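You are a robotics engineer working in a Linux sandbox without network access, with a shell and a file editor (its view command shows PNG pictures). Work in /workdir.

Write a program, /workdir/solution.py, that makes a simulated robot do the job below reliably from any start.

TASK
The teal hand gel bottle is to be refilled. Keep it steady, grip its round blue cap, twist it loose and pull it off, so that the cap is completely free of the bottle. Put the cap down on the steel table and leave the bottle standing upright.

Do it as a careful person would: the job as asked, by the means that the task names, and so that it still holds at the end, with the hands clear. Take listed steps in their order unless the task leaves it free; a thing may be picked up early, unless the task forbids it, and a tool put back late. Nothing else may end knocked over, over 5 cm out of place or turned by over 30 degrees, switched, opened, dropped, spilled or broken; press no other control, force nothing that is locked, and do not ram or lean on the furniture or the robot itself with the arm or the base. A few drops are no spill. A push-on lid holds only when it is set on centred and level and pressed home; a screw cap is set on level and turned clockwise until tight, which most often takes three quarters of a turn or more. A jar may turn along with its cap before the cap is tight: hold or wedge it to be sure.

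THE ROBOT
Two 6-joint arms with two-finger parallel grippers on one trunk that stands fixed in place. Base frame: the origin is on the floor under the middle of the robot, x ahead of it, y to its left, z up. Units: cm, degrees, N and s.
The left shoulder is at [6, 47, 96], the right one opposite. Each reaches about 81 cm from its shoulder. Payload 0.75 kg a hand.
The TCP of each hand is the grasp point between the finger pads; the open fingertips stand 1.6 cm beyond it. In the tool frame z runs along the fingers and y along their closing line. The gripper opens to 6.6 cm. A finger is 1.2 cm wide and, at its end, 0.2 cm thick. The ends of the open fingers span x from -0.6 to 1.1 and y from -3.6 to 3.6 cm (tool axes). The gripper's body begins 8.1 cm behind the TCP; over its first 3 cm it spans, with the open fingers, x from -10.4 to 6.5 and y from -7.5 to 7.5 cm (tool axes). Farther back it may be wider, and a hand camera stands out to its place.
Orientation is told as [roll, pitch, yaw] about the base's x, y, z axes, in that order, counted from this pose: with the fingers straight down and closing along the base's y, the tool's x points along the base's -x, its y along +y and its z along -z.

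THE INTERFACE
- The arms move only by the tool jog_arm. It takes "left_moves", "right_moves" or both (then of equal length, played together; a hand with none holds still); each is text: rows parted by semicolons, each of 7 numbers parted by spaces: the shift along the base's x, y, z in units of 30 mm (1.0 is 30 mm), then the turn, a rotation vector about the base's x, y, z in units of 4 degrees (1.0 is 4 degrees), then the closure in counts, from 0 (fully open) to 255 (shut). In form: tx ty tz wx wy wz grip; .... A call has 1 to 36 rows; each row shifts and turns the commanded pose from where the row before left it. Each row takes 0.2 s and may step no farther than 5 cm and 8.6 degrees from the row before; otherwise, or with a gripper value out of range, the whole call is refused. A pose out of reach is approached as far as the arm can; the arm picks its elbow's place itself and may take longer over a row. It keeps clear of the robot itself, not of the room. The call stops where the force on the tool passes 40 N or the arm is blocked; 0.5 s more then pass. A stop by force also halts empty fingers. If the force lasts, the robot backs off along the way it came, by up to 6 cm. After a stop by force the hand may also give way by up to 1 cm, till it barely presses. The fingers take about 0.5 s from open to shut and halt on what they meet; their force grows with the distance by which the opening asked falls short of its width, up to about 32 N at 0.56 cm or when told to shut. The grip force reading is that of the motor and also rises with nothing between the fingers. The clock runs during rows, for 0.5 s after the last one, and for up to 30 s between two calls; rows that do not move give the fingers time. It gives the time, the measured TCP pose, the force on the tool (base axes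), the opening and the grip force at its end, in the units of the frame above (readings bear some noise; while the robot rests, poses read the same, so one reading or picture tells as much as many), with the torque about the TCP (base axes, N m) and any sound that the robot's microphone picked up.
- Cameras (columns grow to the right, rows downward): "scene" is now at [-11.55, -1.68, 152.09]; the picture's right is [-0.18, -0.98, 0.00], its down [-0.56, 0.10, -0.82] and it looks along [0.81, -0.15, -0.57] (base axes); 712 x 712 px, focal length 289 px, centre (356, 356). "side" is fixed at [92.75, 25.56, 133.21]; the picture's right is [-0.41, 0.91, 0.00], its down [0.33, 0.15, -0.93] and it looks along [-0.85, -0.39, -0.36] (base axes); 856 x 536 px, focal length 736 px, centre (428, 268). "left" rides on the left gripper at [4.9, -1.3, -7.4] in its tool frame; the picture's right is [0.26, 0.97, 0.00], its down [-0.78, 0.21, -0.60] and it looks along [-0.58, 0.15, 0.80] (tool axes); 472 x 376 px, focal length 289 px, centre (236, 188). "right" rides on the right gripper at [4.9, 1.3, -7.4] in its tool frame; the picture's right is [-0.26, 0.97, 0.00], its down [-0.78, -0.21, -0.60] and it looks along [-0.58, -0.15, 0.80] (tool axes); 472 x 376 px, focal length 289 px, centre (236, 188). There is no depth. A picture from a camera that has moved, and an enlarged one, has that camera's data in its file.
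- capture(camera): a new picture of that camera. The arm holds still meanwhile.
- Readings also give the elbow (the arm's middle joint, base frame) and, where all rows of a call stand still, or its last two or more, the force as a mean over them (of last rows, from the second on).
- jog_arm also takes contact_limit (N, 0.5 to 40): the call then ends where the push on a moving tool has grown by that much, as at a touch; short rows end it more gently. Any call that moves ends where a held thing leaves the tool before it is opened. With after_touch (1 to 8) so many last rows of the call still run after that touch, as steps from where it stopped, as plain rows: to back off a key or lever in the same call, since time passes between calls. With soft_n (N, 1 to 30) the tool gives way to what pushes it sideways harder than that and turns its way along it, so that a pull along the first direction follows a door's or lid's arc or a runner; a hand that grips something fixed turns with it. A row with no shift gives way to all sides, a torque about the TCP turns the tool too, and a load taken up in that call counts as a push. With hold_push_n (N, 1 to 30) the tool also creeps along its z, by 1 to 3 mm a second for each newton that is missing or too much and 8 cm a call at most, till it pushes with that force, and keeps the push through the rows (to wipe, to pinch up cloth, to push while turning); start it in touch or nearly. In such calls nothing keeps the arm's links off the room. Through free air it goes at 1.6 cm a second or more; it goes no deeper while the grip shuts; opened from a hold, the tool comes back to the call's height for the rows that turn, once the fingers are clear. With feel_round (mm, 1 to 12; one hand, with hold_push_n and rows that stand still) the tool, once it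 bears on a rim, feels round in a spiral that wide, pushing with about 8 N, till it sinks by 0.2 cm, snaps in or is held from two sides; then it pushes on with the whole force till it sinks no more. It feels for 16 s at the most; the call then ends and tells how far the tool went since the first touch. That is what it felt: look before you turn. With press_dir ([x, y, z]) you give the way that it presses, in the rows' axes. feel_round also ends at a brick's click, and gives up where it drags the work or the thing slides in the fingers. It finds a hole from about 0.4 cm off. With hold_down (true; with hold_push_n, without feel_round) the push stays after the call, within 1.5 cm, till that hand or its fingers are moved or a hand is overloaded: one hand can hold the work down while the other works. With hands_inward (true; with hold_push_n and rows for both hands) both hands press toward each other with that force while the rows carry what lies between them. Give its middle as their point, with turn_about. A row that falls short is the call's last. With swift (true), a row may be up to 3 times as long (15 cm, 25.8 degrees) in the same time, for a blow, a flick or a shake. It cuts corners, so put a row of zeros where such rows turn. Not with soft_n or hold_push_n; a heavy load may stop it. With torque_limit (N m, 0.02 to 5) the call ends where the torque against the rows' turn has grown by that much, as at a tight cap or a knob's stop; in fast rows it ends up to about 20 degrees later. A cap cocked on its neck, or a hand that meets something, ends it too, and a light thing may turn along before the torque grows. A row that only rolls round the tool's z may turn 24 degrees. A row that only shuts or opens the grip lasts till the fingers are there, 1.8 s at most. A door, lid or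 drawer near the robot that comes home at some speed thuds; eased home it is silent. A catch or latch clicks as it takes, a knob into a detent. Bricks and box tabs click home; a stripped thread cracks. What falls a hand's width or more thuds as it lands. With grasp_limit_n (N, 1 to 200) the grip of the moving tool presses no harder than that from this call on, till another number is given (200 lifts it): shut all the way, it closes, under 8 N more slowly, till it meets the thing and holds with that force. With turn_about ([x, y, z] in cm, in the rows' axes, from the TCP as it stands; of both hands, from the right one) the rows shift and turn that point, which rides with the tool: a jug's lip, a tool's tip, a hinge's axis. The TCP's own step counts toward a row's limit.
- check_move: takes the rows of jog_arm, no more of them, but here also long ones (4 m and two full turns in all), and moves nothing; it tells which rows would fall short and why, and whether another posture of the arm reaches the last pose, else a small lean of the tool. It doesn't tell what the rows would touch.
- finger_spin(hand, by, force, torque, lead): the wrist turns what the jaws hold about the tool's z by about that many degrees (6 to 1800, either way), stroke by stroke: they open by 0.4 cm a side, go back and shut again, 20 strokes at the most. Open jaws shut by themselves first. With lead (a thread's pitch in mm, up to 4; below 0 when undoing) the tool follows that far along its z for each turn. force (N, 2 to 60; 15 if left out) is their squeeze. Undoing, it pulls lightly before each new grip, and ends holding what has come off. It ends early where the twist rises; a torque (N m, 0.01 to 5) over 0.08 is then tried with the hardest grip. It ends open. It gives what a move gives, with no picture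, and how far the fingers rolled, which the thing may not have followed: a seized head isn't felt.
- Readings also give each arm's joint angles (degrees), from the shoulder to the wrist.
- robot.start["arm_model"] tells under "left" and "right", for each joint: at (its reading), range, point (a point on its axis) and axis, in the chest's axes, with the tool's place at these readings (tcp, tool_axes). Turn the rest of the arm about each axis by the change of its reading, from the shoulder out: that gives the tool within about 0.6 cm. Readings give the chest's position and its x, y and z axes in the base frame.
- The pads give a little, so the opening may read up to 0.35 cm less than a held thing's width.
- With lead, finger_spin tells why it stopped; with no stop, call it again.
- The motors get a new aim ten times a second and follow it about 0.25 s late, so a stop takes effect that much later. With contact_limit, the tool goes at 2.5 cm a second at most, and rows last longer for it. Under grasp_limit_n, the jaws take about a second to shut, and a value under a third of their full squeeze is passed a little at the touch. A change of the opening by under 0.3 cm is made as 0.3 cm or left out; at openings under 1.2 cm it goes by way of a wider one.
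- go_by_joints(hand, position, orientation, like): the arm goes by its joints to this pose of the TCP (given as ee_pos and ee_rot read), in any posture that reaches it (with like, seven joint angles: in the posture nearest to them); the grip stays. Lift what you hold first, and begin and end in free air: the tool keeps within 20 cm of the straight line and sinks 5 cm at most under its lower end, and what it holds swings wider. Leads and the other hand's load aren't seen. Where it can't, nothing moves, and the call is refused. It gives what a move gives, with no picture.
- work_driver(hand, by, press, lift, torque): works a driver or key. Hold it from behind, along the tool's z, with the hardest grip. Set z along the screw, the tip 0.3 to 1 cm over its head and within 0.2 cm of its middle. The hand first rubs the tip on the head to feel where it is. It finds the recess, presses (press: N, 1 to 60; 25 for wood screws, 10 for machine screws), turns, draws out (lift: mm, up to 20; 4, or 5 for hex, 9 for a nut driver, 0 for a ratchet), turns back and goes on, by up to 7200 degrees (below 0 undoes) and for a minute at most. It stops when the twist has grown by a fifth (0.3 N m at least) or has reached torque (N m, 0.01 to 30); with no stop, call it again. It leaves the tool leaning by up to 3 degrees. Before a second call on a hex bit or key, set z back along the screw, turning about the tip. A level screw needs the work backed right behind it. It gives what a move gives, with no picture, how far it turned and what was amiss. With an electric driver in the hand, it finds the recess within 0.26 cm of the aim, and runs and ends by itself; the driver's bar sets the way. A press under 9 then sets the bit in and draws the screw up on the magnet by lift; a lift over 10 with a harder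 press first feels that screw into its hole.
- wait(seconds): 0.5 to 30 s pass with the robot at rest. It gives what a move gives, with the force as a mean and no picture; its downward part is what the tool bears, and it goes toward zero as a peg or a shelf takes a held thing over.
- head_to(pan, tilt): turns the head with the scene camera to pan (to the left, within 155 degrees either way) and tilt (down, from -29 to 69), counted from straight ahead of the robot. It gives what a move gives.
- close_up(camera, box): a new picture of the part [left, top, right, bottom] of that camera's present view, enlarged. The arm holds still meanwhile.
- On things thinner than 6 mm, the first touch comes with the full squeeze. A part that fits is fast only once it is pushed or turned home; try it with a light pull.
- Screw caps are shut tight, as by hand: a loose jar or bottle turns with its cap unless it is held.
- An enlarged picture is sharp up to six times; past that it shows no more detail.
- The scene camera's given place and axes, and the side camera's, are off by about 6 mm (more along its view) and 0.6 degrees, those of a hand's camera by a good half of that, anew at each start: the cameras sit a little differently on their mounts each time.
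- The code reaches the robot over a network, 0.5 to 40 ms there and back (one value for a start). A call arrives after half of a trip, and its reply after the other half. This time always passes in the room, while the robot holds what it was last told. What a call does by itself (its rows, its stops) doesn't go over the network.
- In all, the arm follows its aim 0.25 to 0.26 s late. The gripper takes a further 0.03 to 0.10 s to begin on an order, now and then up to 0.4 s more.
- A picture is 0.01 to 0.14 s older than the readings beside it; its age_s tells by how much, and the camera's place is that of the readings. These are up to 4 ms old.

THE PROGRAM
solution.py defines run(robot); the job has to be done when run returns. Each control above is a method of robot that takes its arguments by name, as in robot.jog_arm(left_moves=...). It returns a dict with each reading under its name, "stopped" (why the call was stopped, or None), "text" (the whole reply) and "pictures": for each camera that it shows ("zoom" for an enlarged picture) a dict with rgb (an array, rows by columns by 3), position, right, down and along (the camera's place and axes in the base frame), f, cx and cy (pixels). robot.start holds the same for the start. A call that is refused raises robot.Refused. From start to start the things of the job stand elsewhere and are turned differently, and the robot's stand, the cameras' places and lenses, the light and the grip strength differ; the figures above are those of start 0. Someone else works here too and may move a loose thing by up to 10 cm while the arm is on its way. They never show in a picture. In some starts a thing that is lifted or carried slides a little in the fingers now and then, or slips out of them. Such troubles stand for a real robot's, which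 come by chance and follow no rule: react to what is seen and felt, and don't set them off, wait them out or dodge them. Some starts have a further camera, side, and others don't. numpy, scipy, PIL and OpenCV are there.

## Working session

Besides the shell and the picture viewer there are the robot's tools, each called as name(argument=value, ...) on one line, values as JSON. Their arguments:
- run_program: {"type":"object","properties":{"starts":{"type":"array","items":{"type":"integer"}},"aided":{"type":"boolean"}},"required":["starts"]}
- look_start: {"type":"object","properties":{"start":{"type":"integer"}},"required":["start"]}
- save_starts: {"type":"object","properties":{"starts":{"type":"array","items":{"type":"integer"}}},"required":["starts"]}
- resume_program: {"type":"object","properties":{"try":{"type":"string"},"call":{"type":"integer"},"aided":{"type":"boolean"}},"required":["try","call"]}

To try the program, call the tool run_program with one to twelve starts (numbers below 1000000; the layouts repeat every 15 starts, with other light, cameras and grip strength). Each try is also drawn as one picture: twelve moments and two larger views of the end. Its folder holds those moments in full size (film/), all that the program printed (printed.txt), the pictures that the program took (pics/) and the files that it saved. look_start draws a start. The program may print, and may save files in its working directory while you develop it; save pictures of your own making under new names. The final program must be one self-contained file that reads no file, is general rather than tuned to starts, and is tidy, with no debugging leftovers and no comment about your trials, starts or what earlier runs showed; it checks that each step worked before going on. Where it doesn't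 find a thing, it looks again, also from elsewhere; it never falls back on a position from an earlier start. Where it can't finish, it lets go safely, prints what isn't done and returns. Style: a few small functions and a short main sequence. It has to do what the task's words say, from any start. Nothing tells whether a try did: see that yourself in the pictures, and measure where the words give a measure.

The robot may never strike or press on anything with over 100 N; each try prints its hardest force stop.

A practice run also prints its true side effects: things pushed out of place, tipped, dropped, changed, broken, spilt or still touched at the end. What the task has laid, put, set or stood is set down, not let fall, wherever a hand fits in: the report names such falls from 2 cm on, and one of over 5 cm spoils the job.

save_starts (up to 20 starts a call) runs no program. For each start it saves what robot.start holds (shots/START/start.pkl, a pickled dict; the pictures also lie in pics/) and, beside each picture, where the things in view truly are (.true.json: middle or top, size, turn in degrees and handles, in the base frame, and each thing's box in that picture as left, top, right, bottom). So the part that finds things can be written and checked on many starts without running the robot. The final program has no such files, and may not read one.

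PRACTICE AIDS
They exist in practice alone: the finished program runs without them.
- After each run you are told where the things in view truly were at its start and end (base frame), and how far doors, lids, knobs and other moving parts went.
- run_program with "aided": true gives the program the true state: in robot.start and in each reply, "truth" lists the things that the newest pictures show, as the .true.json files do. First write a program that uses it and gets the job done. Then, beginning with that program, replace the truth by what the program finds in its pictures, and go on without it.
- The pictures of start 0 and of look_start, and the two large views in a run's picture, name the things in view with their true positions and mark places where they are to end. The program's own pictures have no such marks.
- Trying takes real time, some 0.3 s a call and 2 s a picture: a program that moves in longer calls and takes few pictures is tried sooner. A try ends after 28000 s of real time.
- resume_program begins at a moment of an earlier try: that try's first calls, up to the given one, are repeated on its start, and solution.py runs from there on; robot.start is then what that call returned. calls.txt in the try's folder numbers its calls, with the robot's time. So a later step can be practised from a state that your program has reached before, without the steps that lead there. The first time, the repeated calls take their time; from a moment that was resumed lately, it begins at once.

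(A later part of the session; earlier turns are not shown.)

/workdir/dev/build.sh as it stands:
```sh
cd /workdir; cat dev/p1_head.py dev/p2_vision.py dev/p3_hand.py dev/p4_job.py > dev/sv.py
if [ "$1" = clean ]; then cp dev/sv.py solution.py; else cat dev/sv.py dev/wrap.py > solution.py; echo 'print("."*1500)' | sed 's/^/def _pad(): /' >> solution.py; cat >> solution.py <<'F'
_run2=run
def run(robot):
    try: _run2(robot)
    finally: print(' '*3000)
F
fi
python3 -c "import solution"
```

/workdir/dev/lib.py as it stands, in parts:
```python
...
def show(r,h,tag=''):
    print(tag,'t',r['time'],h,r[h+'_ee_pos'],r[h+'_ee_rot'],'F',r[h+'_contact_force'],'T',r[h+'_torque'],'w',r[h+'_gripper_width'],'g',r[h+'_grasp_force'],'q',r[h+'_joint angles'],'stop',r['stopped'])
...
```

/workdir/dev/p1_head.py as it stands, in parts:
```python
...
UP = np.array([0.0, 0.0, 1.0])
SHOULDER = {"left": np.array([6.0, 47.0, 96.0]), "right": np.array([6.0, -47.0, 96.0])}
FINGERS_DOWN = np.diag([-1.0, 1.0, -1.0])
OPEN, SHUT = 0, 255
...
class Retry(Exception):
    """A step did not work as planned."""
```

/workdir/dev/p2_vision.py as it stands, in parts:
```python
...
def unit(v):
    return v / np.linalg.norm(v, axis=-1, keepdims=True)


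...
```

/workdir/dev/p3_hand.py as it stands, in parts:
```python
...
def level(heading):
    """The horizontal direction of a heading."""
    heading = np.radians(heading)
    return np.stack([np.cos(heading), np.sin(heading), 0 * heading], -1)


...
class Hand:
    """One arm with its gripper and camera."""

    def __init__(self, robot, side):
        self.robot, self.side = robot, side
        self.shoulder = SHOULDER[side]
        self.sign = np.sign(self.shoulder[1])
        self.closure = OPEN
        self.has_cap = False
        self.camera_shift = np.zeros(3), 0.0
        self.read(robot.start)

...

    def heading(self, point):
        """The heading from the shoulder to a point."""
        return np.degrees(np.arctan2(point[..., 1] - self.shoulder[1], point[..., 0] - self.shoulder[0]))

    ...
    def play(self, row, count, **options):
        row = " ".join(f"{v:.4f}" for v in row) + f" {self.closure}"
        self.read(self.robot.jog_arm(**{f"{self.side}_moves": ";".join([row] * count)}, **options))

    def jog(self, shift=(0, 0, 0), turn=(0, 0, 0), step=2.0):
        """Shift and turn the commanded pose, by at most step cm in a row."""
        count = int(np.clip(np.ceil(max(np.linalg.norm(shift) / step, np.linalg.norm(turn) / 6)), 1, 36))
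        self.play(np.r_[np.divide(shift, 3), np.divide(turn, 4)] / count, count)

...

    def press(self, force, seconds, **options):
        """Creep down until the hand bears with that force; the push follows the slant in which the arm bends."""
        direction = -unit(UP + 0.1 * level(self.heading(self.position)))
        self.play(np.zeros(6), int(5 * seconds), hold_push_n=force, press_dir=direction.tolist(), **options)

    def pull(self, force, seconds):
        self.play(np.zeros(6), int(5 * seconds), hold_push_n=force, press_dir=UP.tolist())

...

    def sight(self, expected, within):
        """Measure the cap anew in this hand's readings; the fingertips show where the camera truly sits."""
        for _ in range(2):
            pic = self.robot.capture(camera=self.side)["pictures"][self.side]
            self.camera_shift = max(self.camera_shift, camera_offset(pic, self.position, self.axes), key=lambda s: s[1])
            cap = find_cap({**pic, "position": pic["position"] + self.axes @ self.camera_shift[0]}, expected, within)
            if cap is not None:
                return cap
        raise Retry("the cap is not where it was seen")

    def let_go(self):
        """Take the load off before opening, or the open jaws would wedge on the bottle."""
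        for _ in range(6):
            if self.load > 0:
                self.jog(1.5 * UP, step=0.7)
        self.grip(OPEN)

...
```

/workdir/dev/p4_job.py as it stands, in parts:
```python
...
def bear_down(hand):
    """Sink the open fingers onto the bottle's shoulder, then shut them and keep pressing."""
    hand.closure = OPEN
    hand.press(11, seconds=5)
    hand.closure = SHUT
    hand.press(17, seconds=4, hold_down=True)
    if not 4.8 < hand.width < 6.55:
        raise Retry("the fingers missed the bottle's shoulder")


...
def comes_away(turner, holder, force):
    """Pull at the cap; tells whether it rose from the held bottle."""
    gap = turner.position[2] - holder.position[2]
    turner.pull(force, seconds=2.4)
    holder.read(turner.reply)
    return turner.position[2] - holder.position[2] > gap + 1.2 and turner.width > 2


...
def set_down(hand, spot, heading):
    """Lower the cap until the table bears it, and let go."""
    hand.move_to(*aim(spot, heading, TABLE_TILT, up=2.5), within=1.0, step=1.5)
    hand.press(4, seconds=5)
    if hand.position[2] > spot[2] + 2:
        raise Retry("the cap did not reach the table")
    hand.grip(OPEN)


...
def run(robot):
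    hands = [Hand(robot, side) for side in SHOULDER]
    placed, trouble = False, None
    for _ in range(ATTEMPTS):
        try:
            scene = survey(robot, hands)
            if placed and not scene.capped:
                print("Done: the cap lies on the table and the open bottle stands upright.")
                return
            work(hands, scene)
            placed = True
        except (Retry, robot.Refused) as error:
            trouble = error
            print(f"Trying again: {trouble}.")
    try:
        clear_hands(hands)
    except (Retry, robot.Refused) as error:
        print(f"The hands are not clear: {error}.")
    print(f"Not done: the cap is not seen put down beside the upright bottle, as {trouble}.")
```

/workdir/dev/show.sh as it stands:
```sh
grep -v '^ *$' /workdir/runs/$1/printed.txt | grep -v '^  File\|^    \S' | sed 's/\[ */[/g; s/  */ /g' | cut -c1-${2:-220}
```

```bash
cd /workdir && for s in 12 14; do bash dev/show.sh 015_start$s 190 | grep -v 'move_to<grip_cap'; echo; done
```

```text
1 2s swing_to<withdraw R [27.87 -46.87 115.62] r[0 1 0] q[94 0 110 0] F[11 1 8] w6.60 o112.24 w6.60 F-14 [55.2, -12.6, 95.8] -55 0 | 101.1 -55
2 4s swing_to<withdraw L [27.73 46.92 115.76] r[0 1 0] q[94 0 110 0] F[9 0 9] w6.60 o115.59 w6.60 F6 [55.2, -12.6, 95.8] -55 0
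 fit body [56.21 -12.05 101.56] 0.92
 fit body [55.23 -12.06 102.03] 0.71
6 8s swing_to<hold_bottle L [43.76 1.89 109.03] r[-50 86 0] q[105 0 -23 1] F[1 -3 6] w6.60 o115.59 w6.60 F4 [55.2, -12.6, 95.8] -55 0 | 101.1 -55
7 10s move_to<hold_bottle L [44.86 0.41 101.24] r[-50 86 0] q[105 0 -34 0] F[2 -1 6] w6.60 o115.59 w6.60 F4 [55.2, -12.6, 95.8] -55 0 | 101.1 -55
 fit cap [53.84 -13.68 101.88] [0.76, 0.75, 0.75]
9 11s move_to<hold_bottle L [49.77 -8.87 100.6 ] r[-50 86 0] q[75 7 -21 -6] F[-11 16 2] w6.60 o115.59 w6.60 F4 [55.2, -12.6, 95.8] -55 0 | 101.1 -55
 fit cap [54.34 -13.63 101.89] [0.88, 0.88, 0.85]
11 13s move_to<hold_bottle L [54.26 -13.9 100.69] r[-50 86 0] q[44 17 -6 -17] F[-20 16 3] w6.60 o115.59 w6.60 F3 [55.2, -12.6, 95.8] -55 0 | 101.1 -55
 fit cap [54.69 -13.47 102.08] [0.86, 0.86, 0.86]
13 14s move_to<hold_bottle L [54.75 -13.61 100.53] r[-50 86 0] q[44 10 -6 -10] F[4 -4 5] w6.60 o115.59 w6.60 F2 [55.2, -12.6, 95.8] -55 0 | 101.1 -55
14 15s move_to<hold_bottle L [54.58 -13.41 99.21] r[-50 85 0] q[46 8 -8 -8] F[9 -9 3] w6.60 o115.59 w6.60 F2 [55.2, -12.6, 95.8] -55 0 | 101.1 -55
15 16s move_to<hold_bottle L [54.63 -13.41 99.16] r[-50 84 0] q[45 10 -7 -10] F[-12 11 -2] w6.60 o115.56 w6.60 F4 [55.2, -12.6, 95.8] -55 0 | 101.1 -55
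16 16s move_to<hold_bottle L [54.74 -13.52 99.66] r[-50 84 0] q[44 13 -5 -12] F[-10 7 -3] w6.60 o115.56 w6.60 F3 [55.2, -12.6, 95.8] -55 0 | 101.1 -55
17 17s move_to<hold_bottle L [54.75 -13.51 99.64] r[-50 84 0] q[44 14 -5 -14] F[-4 2 -4] w6.60 o115.57 w6.60 F2 [55.2, -12.6, 95.8] -55 0 | 101.1 -55
18 18s move_to<hold_bottle L [54.69 -13.43 99.51] r[-50 84 0] q[44 14 -5 -13] F[23 -16 -7] w6.60 o115.57 w6.60 F2 [55.2, -12.6, 95.8] -55 0 | 101.1 -55
19 19s move_to<hold_bottle L [54.62 -13.32 100.15] r[-50 84 0] q[45 14 -4 -14] F[14 -10 -8] w6.60 o115.57 w6.60 F2 [55.2, -12.6, 95.8] -55 0 | 101.1 -55
20 24s press<bear_down L [53.95 -12.49 97.55] r[-50 88 0] q[54 4 -17 -3] F[4 -6 9] w6.60 o115.60 w6.60 F2 [55.0, -12.4, 95.8] -56 0 | 101.1 -56
21 30s press<bear_down L [53.75 -12.47 97.84] r[-50 92 0] q[54 2 -22 -2] F[1 -2 21] w5.97 o115.62 w6.60 F1 [55.0, -12.3, 95.8] -59 0 | 101.1 -59
22 32s swing_to<reach_for R [48.24 -19.24 111.1 ] r[45 50 0] q[94 20 39 -27] F[-2 -1 4] w6.60 o97.83 w5.97 F22 [55.0, -12.3, 95.8] -59 0 | 101.1 -59
23 33s move_to<reach_for R [50.27 -16.91 105.49] r[45 50 0] q[96 24 30 -31] F[0 -1 7] w6.60 o97.83 w5.97 F22 [55.0, -12.3, 95.8] -59 0 | 101.1 -59
 fit cap [55.26 -12.97 101.55] [0.96, 0.96, 0.96]
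 SWEEP right d 60.0 tilt 51 [-3. 47.] holder -50.0
 fit cap [55.46 -13.24 101.49] [0.96, 0.96, 0.96]
30 38s grip<grip_cap R [55.7 -13.2 101.34] r[32 51 0] q[86 -7 24 8] F[4 4 9] w2.76 o97.82 w5.97 F22 [55.0, -12.3, 95.8] -59 0 | 101.1 -59
31 41s twist_off<work R [55.45 -12.57 102.41] r[81 52 0] q[65 50 62 -76] F[-14 -2 4] w2.76 o97.83 w5.97 F21 [55.0, -12.3, 95.8] -59 0 | 101.2 -12
32 44s pull<comes_away R [55.34 -12.6 102.4 ] r[83 50 1] q[61 48 65 -73] F[-21 -4 -13] w2.73 o97.85 w5.97 F21 [54.9, -12.4, 95.8] -59 0 | 101.2 -11
33 44s grip<twist_off R [55.64 -13.02 102.65] r[82 50 1] q[61 48 66 -73] F[-6 -1 -3] w6.60 o97.83 w5.94 F20 [54.9, -12.4, 95.8] -60 0 | 101.2 -9
 fit cap [55.33 -13.3 101.58] [0.8, 0.78, 0.74]
39 51s grip<grip_cap R [55.4 -13.34 101.65] r[31 50 -2] q[85 -11 26 11] F[13 7 2] w2.85 o97.84 w5.94 F21 [54.9, -12.4, 95.8] -60 0 | 101.2 -10
40 53s twist_off<work R [54.96 -13.08 102.78] r[81 51 -2] q[67 49 61 -76] F[-14 -1 1] w2.85 o97.91 w5.94 F21 [54.6, -12.6, 95.8] -60 1 | 101.3 39
41 56s pull<comes_away R [54.89 -13.15 102.83] r[82 49 0] q[64 47 65 -73] F[-22 -5 -14] w2.82 o97.88 w5.94 F21 [54.5, -12.6, 95.8] -60 1 | 101.3 40
42 57s grip<twist_off R [55.18 -13.23 103.44] r[82 50 0] q[63 48 65 -73] F[-3 -1 -6] w6.60 o97.89 w5.88 F22 [54.6, -12.6, 95.8] -60 0 | 101.3 39
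 fit cap [55.09 -13.5 101.58] [0.95, 0.93, 0.93]
46 62s grip<grip_cap R [55.17 -13.53 101.63] r[31 49 -2] q[86 -11 26 12] F[19 12 1] w2.82 o97.89 w5.88 F22 [54.6, -12.6, 95.8] -61 0 | 101.3 39
47 64s twist_off<work R [54.64 -13.25 102.76] r[82 51 -1] q[68 49 62 -77] F[-16 -2 -2] w2.82 o97.89 w5.85 F22 [54.3, -12.8, 95.8] -61 0 | 101.3 89
48 67s pull<comes_away R [54.62 -13.27 102.8 ] r[82 49 0] q[65 47 64 -74] F[-21 -4 -13] w2.79 o97.90 w5.85 F23 [54.3, -12.8, 95.8] -61 0 | 101.3 89
49 68s grip<twist_off R [55.06 -13.45 103.6 ] r[82 50 0] q[64 48 64 -74] F[-1 0 -4] w6.60 o97.92 w5.82 F22 [54.3, -12.8, 95.8] -61 0 | 101.3 89
 fit cap [54.8 -13.74 101.61] [0.94, 0.88, 0.9]
53 73s grip<grip_cap R [54.97 -13.67 101.46] r[31 49 -2] q[87 -12 26 11] F[13 8 0] w2.82 o97.92 w5.82 F23 [54.3, -12.8, 95.8] -61 0 | 101.3 89
54 75s twist_off<work R [54.35 -13.45 102.61] r[82 51 -1] q[69 49 61 -77] F[-16 -2 -4] w2.79 o97.98 w5.79 F22 [54.0, -13.1, 95.8] -62 1 | 101.4 138
55 78s pull<comes_away R [54.36 -13.47 102.65] r[82 50 0] q[67 48 63 -75] F[-23 -5 -14] w2.79 o97.99 w5.79 F22 [54.0, -13.1, 95.8] -62 1 | 101.4 138
56 79s grip<twist_off R [54.71 -13.58 103.5 ] r[82 51 0] q[66 48 64 -75] F[-4 -1 -6] w6.60 o97.95 w5.76 F24 [54.1, -13.0, 95.8] -62 0 | 101.4 138
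 fit cap [54.61 -13.93 101.69] [0.87, 0.82, 0.82]
60 84s grip<grip_cap R [54.7 -13.94 101.83] r[31 50 -3] q[88 -12 26 12] F[15 10 1] w2.85 o97.96 w5.76 F22 [54.1, -13.0, 95.8] -62 0 | 101.4 138
61 86s twist_off<work R [54.27 -13.65 102.99] r[81 51 -2] q[70 50 61 -78] F[-13 -1 -1] w2.82 o98.01 w5.73 F23 [53.9, -13.2, 95.8] -62 1 | 101.5 -173
62 89s pull<comes_away R [54.22 -13.68 103.06] r[82 50 0] q[68 48 63 -75] F[-4 2 -9] w2.79 o98.03 w5.73 F22 [53.9, -13.2, 95.8] -62 1 | 101.5 -173
63 90s grip<twist_off R [54.46 -13.84 103.37] r[82 51 0] q[68 49 63 -76] F[1 1 -4] w6.60 o98.00 w5.70 F22 [54.0, -13.1, 95.8] -62 0 | 101.4 -173
 fit cap [54.49 -14.04 101.79] [0.81, 0.81, 0.81]
67 95s grip<grip_cap R [54.54 -14.08 101.9 ] r[31 50 -2] q[88 -11 26 11] F[12 9 1] w2.85 o98.00 w5.70 F23 [54.0, -13.1, 95.8] -62 0 | 101.4 -173
68 97s twist_off<work R [54.16 -14.13 103.9 ] r[82 52 -2] q[70 50 62 -78] F[-18 -5 -3] w2.82 o98.04 w5.64 F22 [53.9, -13.2, 95.8] -63 0 | [53.7, -13.6, 102.4] -124 1
69 100s pull<comes_away R [54.29 -14.05 106.93] r[82 51 -1] q[64 48 66 -72] F[-15 -5 -6] w2.82 o98.04 w5.64 F22 [53.9, -13.2, 95.8] -63 0 | [53.9, -13.5, 105.4] -124 0
70 101s let_go<withdraw L [52.67 -13.25 98.06] r[-51 92 1] q[55 3 -22 -4] F[5 -12 16] w5.64 o106.97 w2.82 F-6 [53.9, -13.2, 95.8] -63 0 | [54.0, -13.5, 105.5] -124 0
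71 102s let_go<withdraw L [52.71 -13.11 98.14] r[-51 90 1] q[55 3 -20 -4] F[4 -9 13] w5.61 o107.00 w2.82 F-5 [53.9, -13.1, 95.8] -63 1 | [54.0, -13.5, 105.5] -124 0
72 103s let_go<withdraw L [52.79 -12.94 98.23] r[-51 89 0] q[56 4 -19 -4] F[12 -18 9] w5.58 o107.02 w2.82 F-4 [54.0, -12.9, 95.9] -63 1 | [54.0, -13.5, 105.5] -124 0
73 104s let_go<withdraw L [52.87 -12.81 98.29] r[-51 87 0] q[56 4 -16 -4] F[-2 -2 5] w5.55 o107.04 w2.82 F-4 [54.0, -12.8, 95.9] -63 2 | [54.0, -13.5, 105.5] -124 0
74 106s let_go<withdraw L [53.01 -12.63 98.71] r[-51 86 0] q[56 4 -15 -4] F[-2 1 3] w5.19 o107.05 w2.82 F-4 [54.1, -12.6, 95.9] -64 3 | [54.0, -13.5, 105.6] -124 0
75 108s let_go<withdraw L [53.24 -12.6 99.92] r[-51 86 0] q[54 5 -12 -5] F[-5 3 2] w4.05 o107.07 w2.82 F-4 [54.3, -12.7, 95.9] -64 3 | [54.0, -13.5, 105.6] -124 0
76 109s grip<let_go L [53.71 -12.22 99.87] r[-50 86 0] q[54 5 -12 -5] F[-3 3 2] w6.60 o107.08 w2.82 F-3 [54.0, -12.8, 95.8] -65 0 | [54.1, -13.5, 105.6] -124 0
77 110s move_to<withdraw L [53.77 -12.18 99.38] r[-50 83 0] q[53 6 -8 -5] F[0 0 -8] w6.60 o107.09 w2.82 F-3 [54.0, -12.8, 95.8] -65 0 | [54.1, -13.5, 105.6] -124 1
78 112s move_to<withdraw L [53.95 -12.31 102.95] r[-50 83 0] q[50 16 -3 -16] F[0 0 -8] w6.60 o107.10 w2.82 F-2 [54.0, -12.8, 95.8] -65 0 | [54.1, -13.5, 105.6] -124 1
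79 114s withdraw<work L [47.96 -5. 106.63] r[-50 84 0] q[84 5 -16 -4] F[12 -15 -2] w6.60 o107.10 w2.82 F-1 [54.0, -12.8, 95.8] -65 0 | [54.1, -13.5, 105.6] -124 1
80 115s withdraw<work L [47.96 -5.07 111.51] r[-50 84 0] q[79 10 -7 -10] F[1 0 -8] w6.60 o107.10 w2.82 F-2 [54.0, -12.8, 95.8] -65 0 | [54.1, -13.5, 105.6] -124 1
81 118s swing_to<withdraw L [27.81 46.89 115.75] r[0 1 0] q[94 0 110 0] F[8 -1 7] w6.60 o107.10 w2.82 F-2 [54.0, -12.8, 95.8] -65 0 | [54.1, -13.5, 105.6] -124 1
 SPOT [45. -5. 91.73] d 57.0 room 11.3
82 120s move_to<put_cap_down R [45.18 -4.96 106.25] r[47 39 -1] q[73 -1 50 0] F[-3 -5 -8] w2.82 o115.73 w6.60 F6 [54.0, -12.8, 95.8] -65 0 | [44.8, -4.4, 105.6] -159 9
83 122s move_to<set_down R [45.05 -5.04 96.34] r[47 41 -1] q[90 -2 29 2] F[1 0 5] w2.82 o115.72 w6.60 F4 [54.0, -12.8, 95.8] -65 0 | [44.4, -4.2, 95.7] -158 7
84 123s move_to<set_down R [45.22 -4.83 94.6 ] r[47 41 -1] q[90 -2 27 2] F[1 0 5] w2.82 o115.72 w6.60 F4 [54.0, -12.8, 95.8] -65 0 | [44.6, -3.9, 94.0] -158 7
85 128s press<set_down R [45.13 -4.93 91.57] r[47 42 -1] q[94 -4 20 3] F[1 0 8] w2.82 o115.70 w6.60 F4 [54.0, -12.8, 95.8] -65 0 | [44.4, -3.9, 90.9] -157 6
86 129s grip<set_down R [45.91 -5.67 91.65] r[46 42 -1] q[94 -3 20 3] F[4 -2 8] w6.51 o115.70 w6.60 F3 [54.0, -12.8, 95.8] -65 0 | [44.4, -4.0, 90.8] -157 0
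87 131s move_to<withdraw R [44.88 -5.34 91.7 ] r[47 38 -1] q[92 -2 25 2] F[-1 -2 -7] w6.60 o115.69 w6.60 F5 [54.0, -12.8, 95.8] -65 0 | [44.4, -4.0, 90.8] -157 0
88 132s move_to<withdraw R [45.68 -5.58 94.01] r[47 38 -1] q[89 0 30 -1] F[0 2 -8] w6.60 o115.69 w6.60 F4 [54.0, -12.8, 95.8] -65 0 | [44.4, -4.0, 90.8] -157 0
89 133s move_to<withdraw R [46.22 -5.52 95.22] r[46 42 -1] q[90 -2 26 2] F[14 15 -3] w6.60 o115.69 w6.60 F4 [54.0, -12.8, 95.8] -65 0 | [44.4, -4.0, 90.8] -157 0
90 134s withdraw<clear_hands R [42.23 -9.56 103.78] r[46 43 -1] q[96 -2 35 2] F[13 12 1] w6.60 o115.68 w6.60 F3 [54.0, -12.8, 95.8] -65 0 | [44.4, -4.0, 90.8] -157 0
91 136s withdraw<clear_hands R [42.27 -9.47 111.48] r[46 42 -1] q[82 -2 50 1] F[-1 0 -8] w6.60 o115.66 w6.60 F3 [54.0, -12.8, 95.8] -65 0 | [44.4, -4.0, 90.8] -157 0
92 138s swing_to<withdraw R [27.89 -46.96 115.65] r[0 1 0] q[94 0 110 0] F[11 1 7] w6.60 o115.66 w6.60 F3 [54.0, -12.8, 95.8] -65 0
 fit body [55.27 -12.33 101.44] 0.89
 fit body [54.1 -12.33 102.02] 0.66
Done: the cap lies on the table and the open bottle stands upright.

1 2s swing_to<withdraw L [27.93 46.9 115.75] r[0 1 0] q[94 0 110 0] F[12 -1 10] w6.60 o112.18 w6.60 F2 [52.4, 1.2, 95.8] 160 0 | 101.1 160
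2 4s swing_to<withdraw R [27.87 -46.92 115.71] r[0 1 0] q[94 0 110 0] F[10 1 9] w6.60 o115.71 w6.60 F8 [52.4, 1.2, 95.8] 160 0
 fit body [53.98 1.79 102.28] 0.87
 fit body [52.32 1.67 103.31] 0.68
6 9s swing_to<hold_bottle R [46.69 -15.53 110.27] r[71 81 0] q[108 -82 -50 67] F[-4 -2 2] w6.60 o115.65 w6.60 F4 [52.4, 1.2, 95.8] 160 0 | 101.1 160
7 10s move_to<hold_bottle R [47.24 -13.55 102.81] r[71 81 0] q[111 -70 -51 50] F[2 2 5] w6.60 o115.64 w6.60 F4 [52.4, 1.2, 95.8] 160 0 | 101.1 160
 fit cap [48.59 3.16 100.41] [0.72, 0.72, 0.73]
9 12s move_to<hold_bottle R [46.26 -2.75 99.13] r[71 81 0] q[101 -57 -42 44] F[-12 -11 3] w6.60 o115.64 w6.60 F4 [52.4, 1.2, 95.8] 160 0 | 101.1 160
 fit cap [48.85 2.44 100.96] [0.73, 0.71, 0.73]
11 13s move_to<hold_bottle R [48.97 2.35 99.89] r[71 81 0] q[85 -62 -36 52] F[-13 -12 1] w6.60 o115.64 w6.60 F3 [52.4, 1.2, 95.8] 160 0 | 101.1 160
 fit cap [49.79 3.18 101.41] [0.9, 0.9, 0.9]
13 14s move_to<hold_bottle R [49.77 3.19 99.42] r[71 81 0] q[82 -64 -35 54] F[-14 -14 2] w6.60 o115.66 w6.60 F3 [52.4, 1.2, 95.8] 160 0 | 101.1 160
14 20s press<bear_down R [49.78 3.19 96.97] r[71 84 0] q[84 -54 -39 43] F[6 4 14] w6.60 o115.67 w6.60 F2 [52.4, 1.2, 95.8] 160 0 | 101.1 160
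15 25s press<bear_down R [49.73 3.15 97.07] r[71 86 0] q[84 -51 -41 40] F[0 2 22] w6.29 o115.66 w6.60 F2 [52.3, 1.2, 95.8] 160 0 | 101.2 160
16 27s swing_to<reach_for L [46.46 9.96 111.66] r[-54 55 0] q[88 25 35 -30] F[-13 10 -5] w6.60 o97.07 w6.29 F22 [52.3, 1.2, 95.8] 160 0 | 101.2 160
17 28s move_to<reach_for L [48.25 7.26 106.9 ] r[-54 55 0] q[88 28 28 -34] F[-9 9 0] w6.60 o97.07 w6.29 F22 [52.3, 1.2, 95.8] 160 0 | 101.2 160
 fit cap [52.09 2.13 102.06] [0.69, 0.72, 0.72]
 SWEEP left d 64.0 tilt 56 [-33. 33.] holder 71.0
 fit cap [52.79 1.56 102.21] [0.82, 0.8, 0.8]
22 32s grip<grip_cap L [52.88 1.32 102.2 ] r[-77 57 0] q[60 50 48 -66] F[-11 6 1] w2.70 o97.08 w6.29 F21 [52.3, 1.2, 95.8] 160 0 | 101.2 160
23 35s twist_off<work L [53.11 1.7 101.53] r[-11 56 0] q[61 -50 48 66] F[-14 21 0] w2.70 o97.10 w6.27 F22 [52.4, 1.1, 95.8] 160 0 | 101.2 -134
24 38s pull<comes_away L [53.1 1.65 101.55] r[-10 54 1] q[57 -46 52 62] F[-19 29 -15] w2.70 o97.11 w6.27 F22 [52.4, 1.2, 95.8] 160 0 | 101.2 -133
25 38s grip<twist_off L [53.1 1.65 101.65] r[-10 54 1] q[57 -46 52 62] F[-6 10 -3] w3.71 o97.40 w6.02 F1 [52.4, 1.2, 95.8] 160 0 | 101.2 -133 STOP stopped in row 1 (left hand): the force on 
 fit cap [52.68 1.69 102.48] [0.93, 0.91, 0.91]
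33 47s grip<grip_cap L [52.83 1.64 102.82] r[-77 57 -2] q[60 50 50 -64] F[-15 11 0] w2.79 o98.32 w4.97 F6 [52.4, 1.2, 95.8] 159 0 | 101.2 -133
34 50s twist_off<work L [52.71 1.79 102.16] r[-11 56 -1] q[62 -49 47 67] F[-13 22 -2] w2.79 o98.54 w4.76 F5 [52.4, 1.2, 95.8] 159 0 | 101.3 -67
35 53s pull<comes_away L [52.72 1.63 102.5 ] r[-11 54 0] q[59 -46 51 62] F[-9 15 -12] w2.79 o98.92 w4.67 F7 [52.3, 1.3, 96.2] 159 2 | 101.6 -67
36 54s grip<twist_off L [52.86 1.48 103.16] r[-11 55 0] q[58 -47 51 62] F[-4 8 -6] w6.59 o99.00 w4.22 F5 [52.3, 1.3, 95.8] 158 0 | 101.3 -68
37 60s press<bear_down R [49.48 3.19 97.01] r[71 90 -1] q[85 -46 -46 34] F[3 5 14] w6.60 o103.49 w6.59 F-4 [52.3, 1.3, 95.8] 158 0 | 101.3 -68
38 65s press<bear_down R [49.45 3.17 97.04] r[71 92 -1] q[85 -44 -48 33] F[-4 -1 22] w6.38 o103.64 w6.59 F-2 [52.4, 1.3, 95.8] 158 0 | 101.3 -68
 fit cap [52.76 1.77 102.46] [0.9, 0.88, 0.87]
44 72s grip<grip_cap L [52.94 1.65 102.41] r[-78 59 -2] q[62 55 49 -69] F[0 -1 5] w2.76 o97.04 w6.37 F22 [52.4, 1.2, 95.8] 158 0 | 101.3 -67
45 75s twist_off<work L [52.85 1.94 101.73] r[-12 58 -1] q[66 -54 44 71] F[-10 18 0] w2.76 o97.06 w6.36 F25 [52.4, 1.2, 95.8] 158 0 | 101.4 -1
46 78s pull<comes_away L [52.77 1.93 101.75] r[-11 56 -1] q[63 -50 47 67] F[-15 25 -14] w2.76 o97.10 w6.34 F22 [52.3, 1.3, 95.8] 158 0 | 101.4 0
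47 79s grip<twist_off L [52.93 1.8 102.36] r[-12 56 0] q[62 -50 47 66] F[-3 7 -8] w6.55 o97.09 w6.33 F23 [52.3, 1.3, 95.8] 158 0 | 101.4 -1
 fit cap [52.75 1.78 102.5 ] [0.88, 0.82, 0.8]
53 85s grip<grip_cap L [52.86 1.81 102.43] r[-77 59 -2] q[62 54 48 -69] F[-16 7 0] w2.78 o97.11 w6.32 F23 [52.3, 1.3, 95.8] 158 0 | 101.4 0
54 88s twist_off<work L [52.75 1.94 101.71] r[-12 58 -1] q[66 -54 44 71] F[-11 18 0] w2.78 o97.12 w6.32 F22 [52.4, 1.2, 95.8] 158 0 | 101.4 65
55 91s pull<comes_away L [52.65 1.95 101.76] r[-11 56 -1] q[63 -50 47 67] F[-17 26 -14] w2.78 o97.14 w6.32 F22 [52.3, 1.3, 95.8] 158 0 | 101.5 66
56 92s grip<twist_off L [52.9 1.81 102.74] r[-11 57 0] q[62 -50 48 66] F[-6 9 -7] w6.58 o97.13 w6.31 F23 [52.3, 1.3, 95.8] 158 0 | 101.4 66
 fit cap [52.73 1.78 102.6 ] [0.88, 0.87, 0.9]
62 98s grip<grip_cap L [52.81 1.78 102.58] r[-78 58 -2] q[62 54 49 -68] F[3 -2 5] w2.79 o97.13 w6.31 F24 [52.3, 1.3, 95.8] 158 0 | 101.4 67
63 101s twist_off<work L [52.71 1.99 101.97] r[-12 58 -1] q[66 -53 44 70] F[-13 21 0] w2.78 o97.14 w6.31 F23 [52.3, 1.3, 95.8] 158 0 | 101.6 133
64 104s pull<comes_away L [52.86 1.8 104.82] r[-12 57 0] q[60 -49 49 63] F[-11 15 -8] w2.78 o97.14 w6.31 F23 [52.3, 1.3, 95.8] 158 0 | [52.5, 1.2, 104.5] 133 1
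65 105s move_to<twist_off L [52.89 1.79 109.27] r[-12 58 0] q[51 -44 54 56] F[-13 20 -9] w2.78 o97.14 w6.31 F23 [52.3, 1.3, 95.8] 158 0 | [52.5, 1.3, 109.0] 134 1
66 106s let_go<withdraw R [49.4 3.21 97.15] r[71 92 -2] q[85 -44 -48 32] F[7 8 14] w6.29 o109.43 w2.78 F-9 [52.3, 1.3, 95.8] 158 0 | [52.5, 1.3, 109.1] 134 1
67 108s let_go<withdraw R [49.37 3.12 97.25] r[71 90 -2] q[85 -46 -46 34] F[13 13 10] w6.20 o109.46 w2.78 F-5 [52.3, 1.2, 95.8] 158 0 | [52.5, 1.3, 109.1] 134 1
68 109s let_go<withdraw R [49.33 3.03 97.48] r[71 89 -1] q[86 -47 -45 36] F[13 12 5] w5.90 o109.48 w2.78 F-5 [52.1, 1.0, 95.8] 159 0 | [52.5, 1.2, 109.1] 134 1
69 111s let_go<withdraw R [49.24 3. 98.28] r[71 88 -1] q[86 -49 -43 38] F[11 10 3] w5.02 o109.49 w2.78 F-3 [52.0, 0.9, 95.8] 159 0 | [52.5, 1.2, 109.1] 134 1
70 113s let_go<withdraw R [49.18 2.92 99.34] r[71 87 -1] q[85 -51 -42 40] F[-3 -1 3] w3.85 o109.50 w2.78 F-3 [51.9, 0.8, 95.8] 159 0 | [52.5, 1.2, 109.1] 134 1
71 114s let_go<withdraw R [49.23 2.88 100.62] r[71 87 0] q[85 -53 -40 43] F[-2 0 2] w2.54 o109.50 w2.78 F-4 [51.8, 0.8, 95.8] 159 0 | [52.5, 1.2, 109.2] 134 1
72 115s grip<let_go R [49.27 2.83 100.67] r[71 87 -1] q[85 -53 -40 43] F[-1 -2 3] w6.54 o109.50 w2.78 F-3 [51.7, 0.9, 95.8] 158 0 | [52.5, 1.2, 109.1] 134 1
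73 117s move_to<withdraw R [49.38 2.81 100.89] r[71 85 0] q[84 -57 -38 48] F[-1 -2 -9] w6.54 o109.50 w2.78 F-3 [51.7, 0.9, 95.8] 158 0 | [52.5, 1.2, 109.1] 134 1
74 118s move_to<withdraw R [49.48 2.87 103.65] r[71 85 0] q[82 -62 -36 54] F[-1 -2 -9] w6.54 o109.50 w2.78 F-2 [51.7, 0.9, 95.8] 158 0 | [52.5, 1.2, 109.1] 134 1
75 120s withdraw<work R [46.49 -6.17 107.02] r[71 86 0] q[102 -63 -44 51] F[13 11 -2] w6.54 o109.50 w2.78 F-1 [51.7, 0.9, 95.8] 158 0 | [52.5, 1.2, 109.1] 134 1
76 121s withdraw<work R [46.31 -6.2 111.39] r[71 85 1] q[99 -71 -41 63] F[-1 -1 -9] w6.54 o109.50 w2.78 F-1 [51.7, 0.9, 95.8] 158 0 | [52.5, 1.2, 109.1] 134 1
77 124s swing_to<withdraw R [27.29 -47. 115.73] r[0 0 0] q[95 0 110 0] F[-8 1 -12] w6.54 o109.49 w2.78 F-2 [51.7, 0.9, 95.8] 158 0 | [52.5, 1.2, 109.1] 134 1
 SPOT [43. 8. 93.01] d 54.0 room 19.1
78 126s move_to<put_cap_down L [43.42 7.32 107.84] r[-46 39 -1] q[80 1 49 0] F[14 -16 5] w2.78 o115.77 w6.54 F-10 [51.7, 0.9, 95.8] 158 0 | [43.1, 7.2, 107.2] 98 19
79 129s move_to<set_down L [42.69 8.32 97.74] r[-46 41 -1] q[99 2 27 -1] F[2 -3 8] w2.78 o115.81 w6.54 F-9 [51.7, 0.9, 95.8] 158 0 | [42.3, 8.0, 97.0] 97 17
80 130s move_to<set_down L [43.08 7.86 95.79] r[-47 41 -1] q[100 2 24 -2] F[1 -3 7] w2.78 o115.82 w6.54 F-8 [51.7, 0.9, 95.8] 158 0 | [42.7, 7.5, 95.1] 97 17
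81 135s press<set_down L [42.9 8.12 91.89] r[-47 42 -1] q[104 4 16 -3] F[0 2 11] w2.78 o115.87 w6.54 F-5 [51.7, 0.9, 95.8] 158 0 | [42.4, 7.7, 91.2] 97 16
82 136s grip<set_down L [42.9 8.11 91.89] r[-47 42 -1] q[104 4 16 -3] F[0 -1 1] w6.58 o115.88 w6.54 F-5 [51.7, 0.9, 95.8] 158 0 | [42.4, 7.6, 90.8] 98 0
83 138s move_to<withdraw L [42.55 8.53 91.86] r[-46 38 -1] q[103 3 21 -2] F[-1 0 -10] w6.58 o115.88 w6.54 F-3 [51.7, 0.9, 95.8] 158 0 | [42.4, 7.6, 90.8] 98 0
84 140s move_to<withdraw L [42.94 8.14 94.64] r[-46 38 -1] q[99 2 27 -2] F[-1 1 -10] w6.58 o115.89 w6.54 F-4 [51.7, 0.9, 95.8] 158 0 | [42.4, 7.6, 90.8] 98 0
85 141s withdraw<clear_hands L [39.61 11.62 103.99] r[-47 39 -1] q[101 2 38 -1] F[12 -11 2] w6.58 o115.89 w6.54 F-3 [51.7, 0.9, 95.8] 158 0 | [42.4, 7.6, 90.8] 98 0
86 143s withdraw<clear_hands L [39.56 11.66 111.35] r[-47 39 -1] q[87 1 54 -1] F[0 -1 -9] w6.58 o115.90 w6.54 F-3 [51.7, 0.9, 95.8] 158 0 | [42.4, 7.6, 90.8] 98 0
87 144s swing_to<withdraw L [27.89 46.94 115.69] r[0 1 0] q[94 0 110 0] F[12 0 9] w6.58 o115.90 w6.54 F-2 [51.7, 0.9, 95.8] 158 0
 fit body [53.16 1.44 102.35] 0.91
 fit body [51.6 1.34 103.32] 0.64
Done: the cap lies on the table and the open bottle stands upright.
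```

View /workdir/runs/015_start14/film.png

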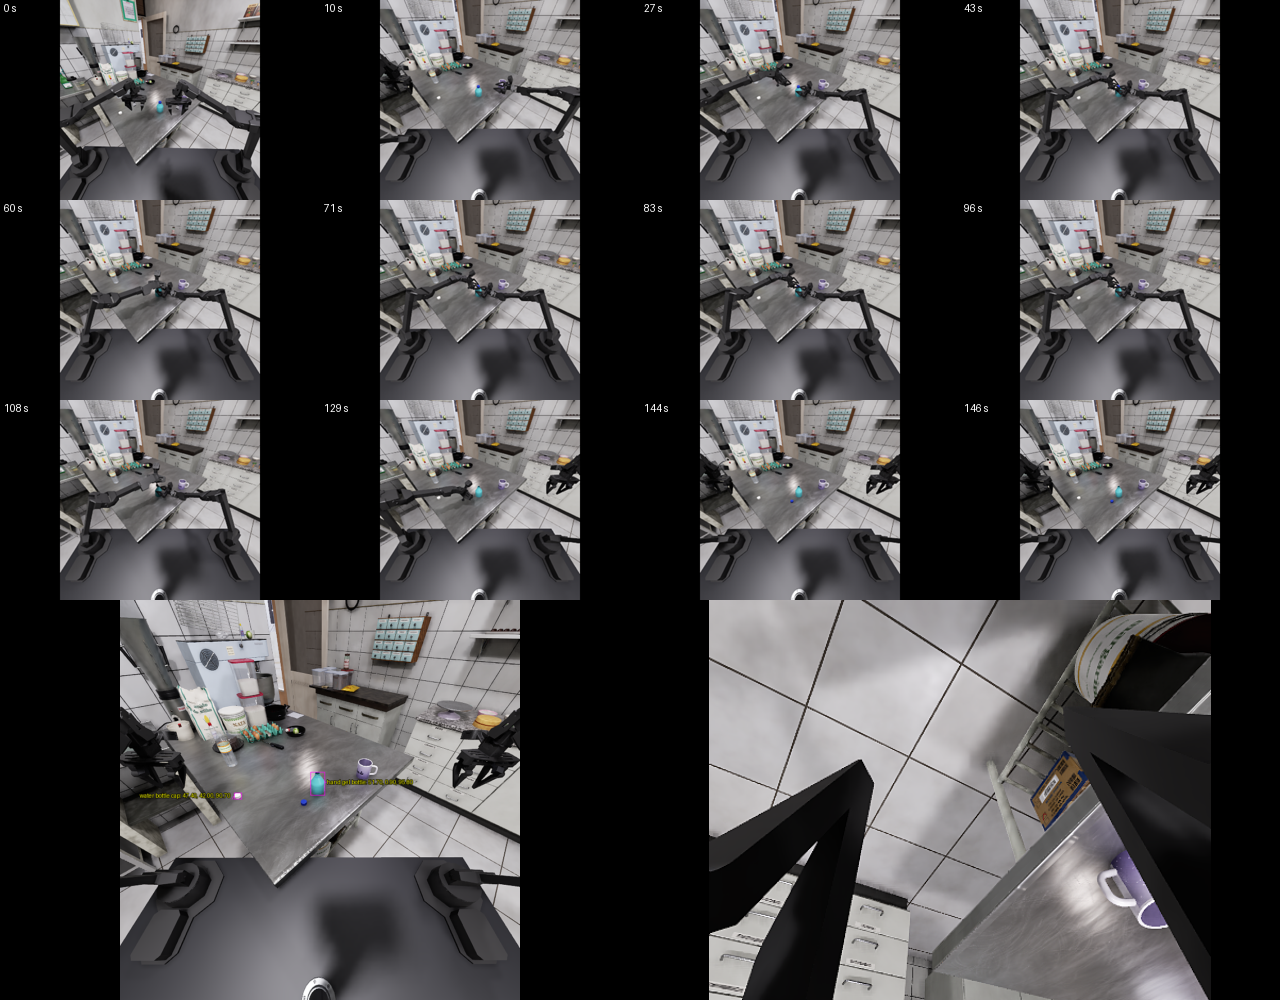

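```bash
cd /workdir && python3 - <<'F'
s=open('dev/p3_hand.py').read()
a=s.index('    def __init__'); b=s.index('    def heading')
s=s[:a]+'''    def __init__(self, robot, side, readings):
        self.robot, self.side = robot, side
        self.readings = readings  # the latest reply, shared by both hands
        self.shoulder = SHOULDER[side]
        self.sign = np.sign(self.shoulder[1])
        self.closure = OPEN
        self.has_cap = False
        self.camera_shift = np.zeros(3), 0.0

    @property
    def position(self):
        return np.array(self.readings[f"{self.side}_ee_pos"])

    @property
    def axes(self):
        return Rotation.from_euler("xyz", self.readings[f"{self.side}_ee_rot"], degrees=True).as_matrix() @ FINGERS_DOWN

    @property
    def width(self):
        return self.readings[f"{self.side}_gripper_width"]

    @property
    def load(self):
        """The upward force on the hand."""
        return self.readings[f"{self.side}_contact_force"][2]

    def read(self, reply):
        self.readings.update(reply)
        if self.has_cap and self.width < 1:
            self.has_cap = False
            raise Retry("the cap slipped out of the fingers")

'''+s[b:]
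a=s.index('    def press'); b=s.index('    def sight')
s=s[:a]+'''    def press(self, way, force, seconds, **options):
        """Creep up (way 1) or down (-1) until the hand bears with that force, leaning in to spare the arm."""
        direction = unit(way * UP - 0.12 * level(self.heading(self.position)))
        self.play(np.zeros(6), int(5 * seconds), hold_push_n=force, press_dir=direction.tolist(), **options)

    def grip(self, closure):
        self.closure, self.has_cap = closure, False
        self.jog()
        if self.readings["stopped"]:
            self.jog()

'''+s[b:]
s=s.replace("if self.load > 0:","if self.load > 5:")
open('dev/p3_hand.py','w').write(s)
s=open('dev/p4_job.py').read()
s=s.replace("hand.press(11,","hand.press(-1, 11,").replace("hand.press(17,","hand.press(-1, 17,").replace("hand.press(4,","hand.press(-1, 4,")
s=s.replace("    turner.pull(force, seconds=2.4)\n    holder.read(turner.reply)\n","    turner.press(1, force, seconds=2.4)\n")
s=s.replace("    hands = [Hand(robot, side) for side in SHOULDER]\n","    readings = dict(robot.start)\n    hands = [Hand(robot, side, readings) for side in SHOULDER]\n")
open('dev/p4_job.py','w').write(s)
F
bash dev/build.sh
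cat > dev/sum.sh <<'F'
# one-line-per-event digest of runs: sum.sh 016
for d in $(ls -d /workdir/runs/$1_start* | sort -V); do echo "== $(basename $d)"; bash /workdir/dev/show.sh $(basename $d) ${2:-230} | grep 'STOP\|Trying\|Not done\|REFUSED\|SWEEP\|SPOT\|None\|Error\|bear_down\|sound\|heard\|grip<let_go\|grip<set_down\|comes_away' | grep -v "${3:-zzzz}"; done
F
```

```text
(no output)
```

run_program(starts=[1,2,3,5,6,7,8,9,10,11,13,14], aided=true)

```text
start 1: the program ran to its end; ended at 137 s after 85 calls; force stops 1, the hardest at 40 N; side effects: none; picture: runs/016_start1/film.png
truly, at the start (base frame, cm): hand gel bottle middle [48.5, -0.7, 95.8], turned 96.0 degrees; lid middle [48.5, -0.7, 101.1], turned 96.0 degrees; water bottle cap middle [47.4, 42.0, 90.7], turned -45.0 degrees
truly, at the end (base frame, cm): hand gel bottle middle [47.6, -1.1, 95.8], turned 97.0 degrees; water bottle cap middle [47.4, 42.0, 90.7], turned -45.0 degrees

start 2: the program ran to its end; ended at 125 s after 75 calls; force stops 0; side effects: none; picture: runs/016_start2/film.png
truly, at the start (base frame, cm): hand gel bottle middle [41.2, 5.5, 95.8], turned 165.0 degrees; lid middle [41.2, 5.5, 101.1], turned 165.0 degrees; water bottle cap middle [47.4, 42.0, 90.7], turned -45.0 degrees; purple mug middle [62.4, -25.4, 94.6], turned -107.0 degrees
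truly, at the end (base frame, cm): hand gel bottle middle [40.4, 5.0, 95.8], turned 166.0 degrees; water bottle cap middle [47.4, 42.0, 90.7], turned -45.0 degrees; lid middle [45.1, 15.8, 90.8], turned 171.0 degrees

start 3: the program ran to its end; ended at 196 s after 162 calls; force stops 0; side effects: teal bottle tipped; spilled 36 ml or g; teal bottle was pushed out of place; teal bottle was dropped, not set down; something was spilt; picture: runs/016_start3/film.png
truly, at the start (base frame, cm): hand gel bottle middle [39.8, 9.0, 95.8], turned -107.0 degrees; lid middle [39.8, 9.0, 101.1], turned -107.0 degrees; water bottle cap middle [47.4, 42.0, 90.7], turned -45.0 degrees
truly, at the end (base frame, cm): hand gel bottle middle [80.8, -43.1, 3.5], turned -147.0 degrees; water bottle cap middle [47.4, 42.0, 90.7], turned -45.0 degrees; lid middle [47.3, 19.3, 90.8], turned 164.0 degrees

start 5: the program ran to its end; ended at 137 s after 95 calls; force stops 0; side effects: none; picture: runs/016_start5/film.png
truly, at the start (base frame, cm): hand gel bottle middle [52.0, 2.2, 95.8], turned -26.0 degrees; lid middle [52.0, 2.2, 101.1], turned -26.0 degrees; water bottle cap middle [54.4, 42.0, 90.7], turned -45.0 degrees
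truly, at the end (base frame, cm): hand gel bottle middle [51.3, 1.9, 95.8], turned -26.0 degrees; water bottle cap middle [54.4, 42.0, 90.7], turned -45.0 degrees

start 6: the program ran to its end; ended at 194 s after 163 calls; force stops 0; side effects: teal bottle tipped; teal bottle was pushed out of place; teal bottle is still touched; something was spilt; picture: runs/016_start6/film.png
truly, at the start (base frame, cm): hand gel bottle middle [40.8, 10.8, 95.8], turned 171.0 degrees; lid middle [40.8, 10.8, 101.1], turned 171.0 degrees; water bottle cap middle [47.4, 42.0, 90.7], turned -45.0 degrees; purple mug middle [58.6, -21.7, 94.6], turned -107.0 degrees
truly, at the end (base frame, cm): hand gel bottle middle [26.6, -46.7, 115.7], turned 93.0 degrees; water bottle cap middle [47.4, 42.0, 90.7], turned -45.0 degrees; lid middle [49.5, 22.6, 90.8], turned 81.0 degrees

start 7: the program ran to its end; ended at 178 s after 115 calls; force stops 0; side effects: none; picture: runs/016_start7/film.png
truly, at the start (base frame, cm): hand gel bottle middle [46.1, 11.5, 95.8], turned 48.0 degrees; lid middle [46.1, 11.5, 101.1], turned 47.0 degrees; water bottle cap middle [47.4, 42.0, 90.7], turned -45.0 degrees
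truly, at the end (base frame, cm): hand gel bottle middle [45.2, 11.6, 95.8], turned 48.0 degrees; water bottle cap middle [47.4, 42.0, 90.7], turned -45.0 degrees; lid middle [49.0, 23.4, 90.8], turned 136.0 degrees

start 8: the program ran to its end; ended at 130 s after 127 calls; force stops 0; side effects: teal bottle tipped; teal bottle was pushed out of place; picture: runs/016_start8/film.png
truly, at the start (base frame, cm): hand gel bottle middle [51.5, 0.9, 95.8], turned 110.0 degrees; lid middle [51.5, 0.9, 101.1], turned 110.0 degrees; water bottle cap middle [50.9, 38.5, 90.7], turned -45.0 degrees
truly, at the end (base frame, cm): hand gel bottle middle [53.5, 10.1, 93.4], turned -161.0 degrees; water bottle cap middle [50.9, 38.5, 90.7], turned -45.0 degrees

start 9: the program ran to its end; ended at 132 s after 83 calls; force stops 0; side effects: none; picture: runs/016_start9/film.png
truly, at the start (base frame, cm): hand gel bottle middle [47.0, 4.4, 95.8], turned -143.0 degrees; lid middle [47.0, 4.4, 101.1], turned -143.0 degrees
truly, at the end (base frame, cm): hand gel bottle middle [45.7, 4.4, 95.8], turned -142.0 degrees; water bottle cap middle [43.8, 45.5, 90.7], turned -45.0 degrees

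start 10: the program ran to its end; ended at 132 s after 89 calls; force stops 0; side effects: none; picture: runs/016_start10/film.png
truly, at the start (base frame, cm): hand gel bottle middle [48.3, -17.9, 95.8], turned 123.0 degrees; lid middle [48.3, -17.9, 101.1], turned 123.0 degrees; purple mug middle [31.2, -62.9, 94.6], turned -152.0 degrees
truly, at the end (base frame, cm): hand gel bottle middle [47.5, -17.4, 95.8], turned 124.0 degrees; purple mug middle [31.2, -62.9, 94.6], turned -152.0 degrees

start 11: the program ran to its end; ended at 132 s after 89 calls; force stops 0; side effects: none; picture: runs/016_start11/film.png
truly, at the start (base frame, cm): hand gel bottle middle [51.0, 1.8, 95.8], turned -75.0 degrees; lid middle [51.0, 1.8, 101.1], turned -75.0 degrees; water bottle cap middle [47.4, 42.0, 90.7], turned -45.0 degrees
truly, at the end (base frame, cm): hand gel bottle middle [49.7, 1.6, 95.8], turned -76.0 degrees; water bottle cap middle [47.4, 42.0, 90.7], turned -45.0 degrees

start 13: the program ran to its end; ended at 125 s after 84 calls; force stops 0; side effects: none; picture: runs/016_start13/film.png
truly, at the start (base frame, cm): hand gel bottle middle [48.4, -16.9, 95.8], turned -135.0 degrees; water bottle cap middle [43.8, 45.6, 90.7], turned -45.0 degrees; lid middle [48.4, -16.9, 101.1], turned -135.0 degrees; purple mug middle [65.1, -35.4, 94.6], turned -107.0 degrees; water bottle middle [72.4, 58.9, 100.6], turned -53.0 degrees
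truly, at the end (base frame, cm): hand gel bottle middle [47.9, -16.4, 95.8], turned -134.0 degrees; water bottle cap middle [43.8, 45.6, 90.7], turned -45.0 degrees

start 14: the program ran to its end; ended at 132 s after 86 calls; force stops 0; side effects: none; picture: runs/016_start14/film.png
truly, at the start (base frame, cm): hand gel bottle middle [52.4, 1.2, 95.8], turned 160.0 degrees; lid middle [52.4, 1.2, 101.1], turned 160.0 degrees; water bottle cap middle [47.4, 42.0, 90.7], turned -45.0 degrees; purple mug middle [64.2, -27.2, 94.6], turned -107.0 degrees
truly, at the end (base frame, cm): hand gel bottle middle [51.5, 1.1, 95.8], turned 161.0 degrees; water bottle cap middle [47.4, 42.0, 90.7], turned -45.0 degrees
```

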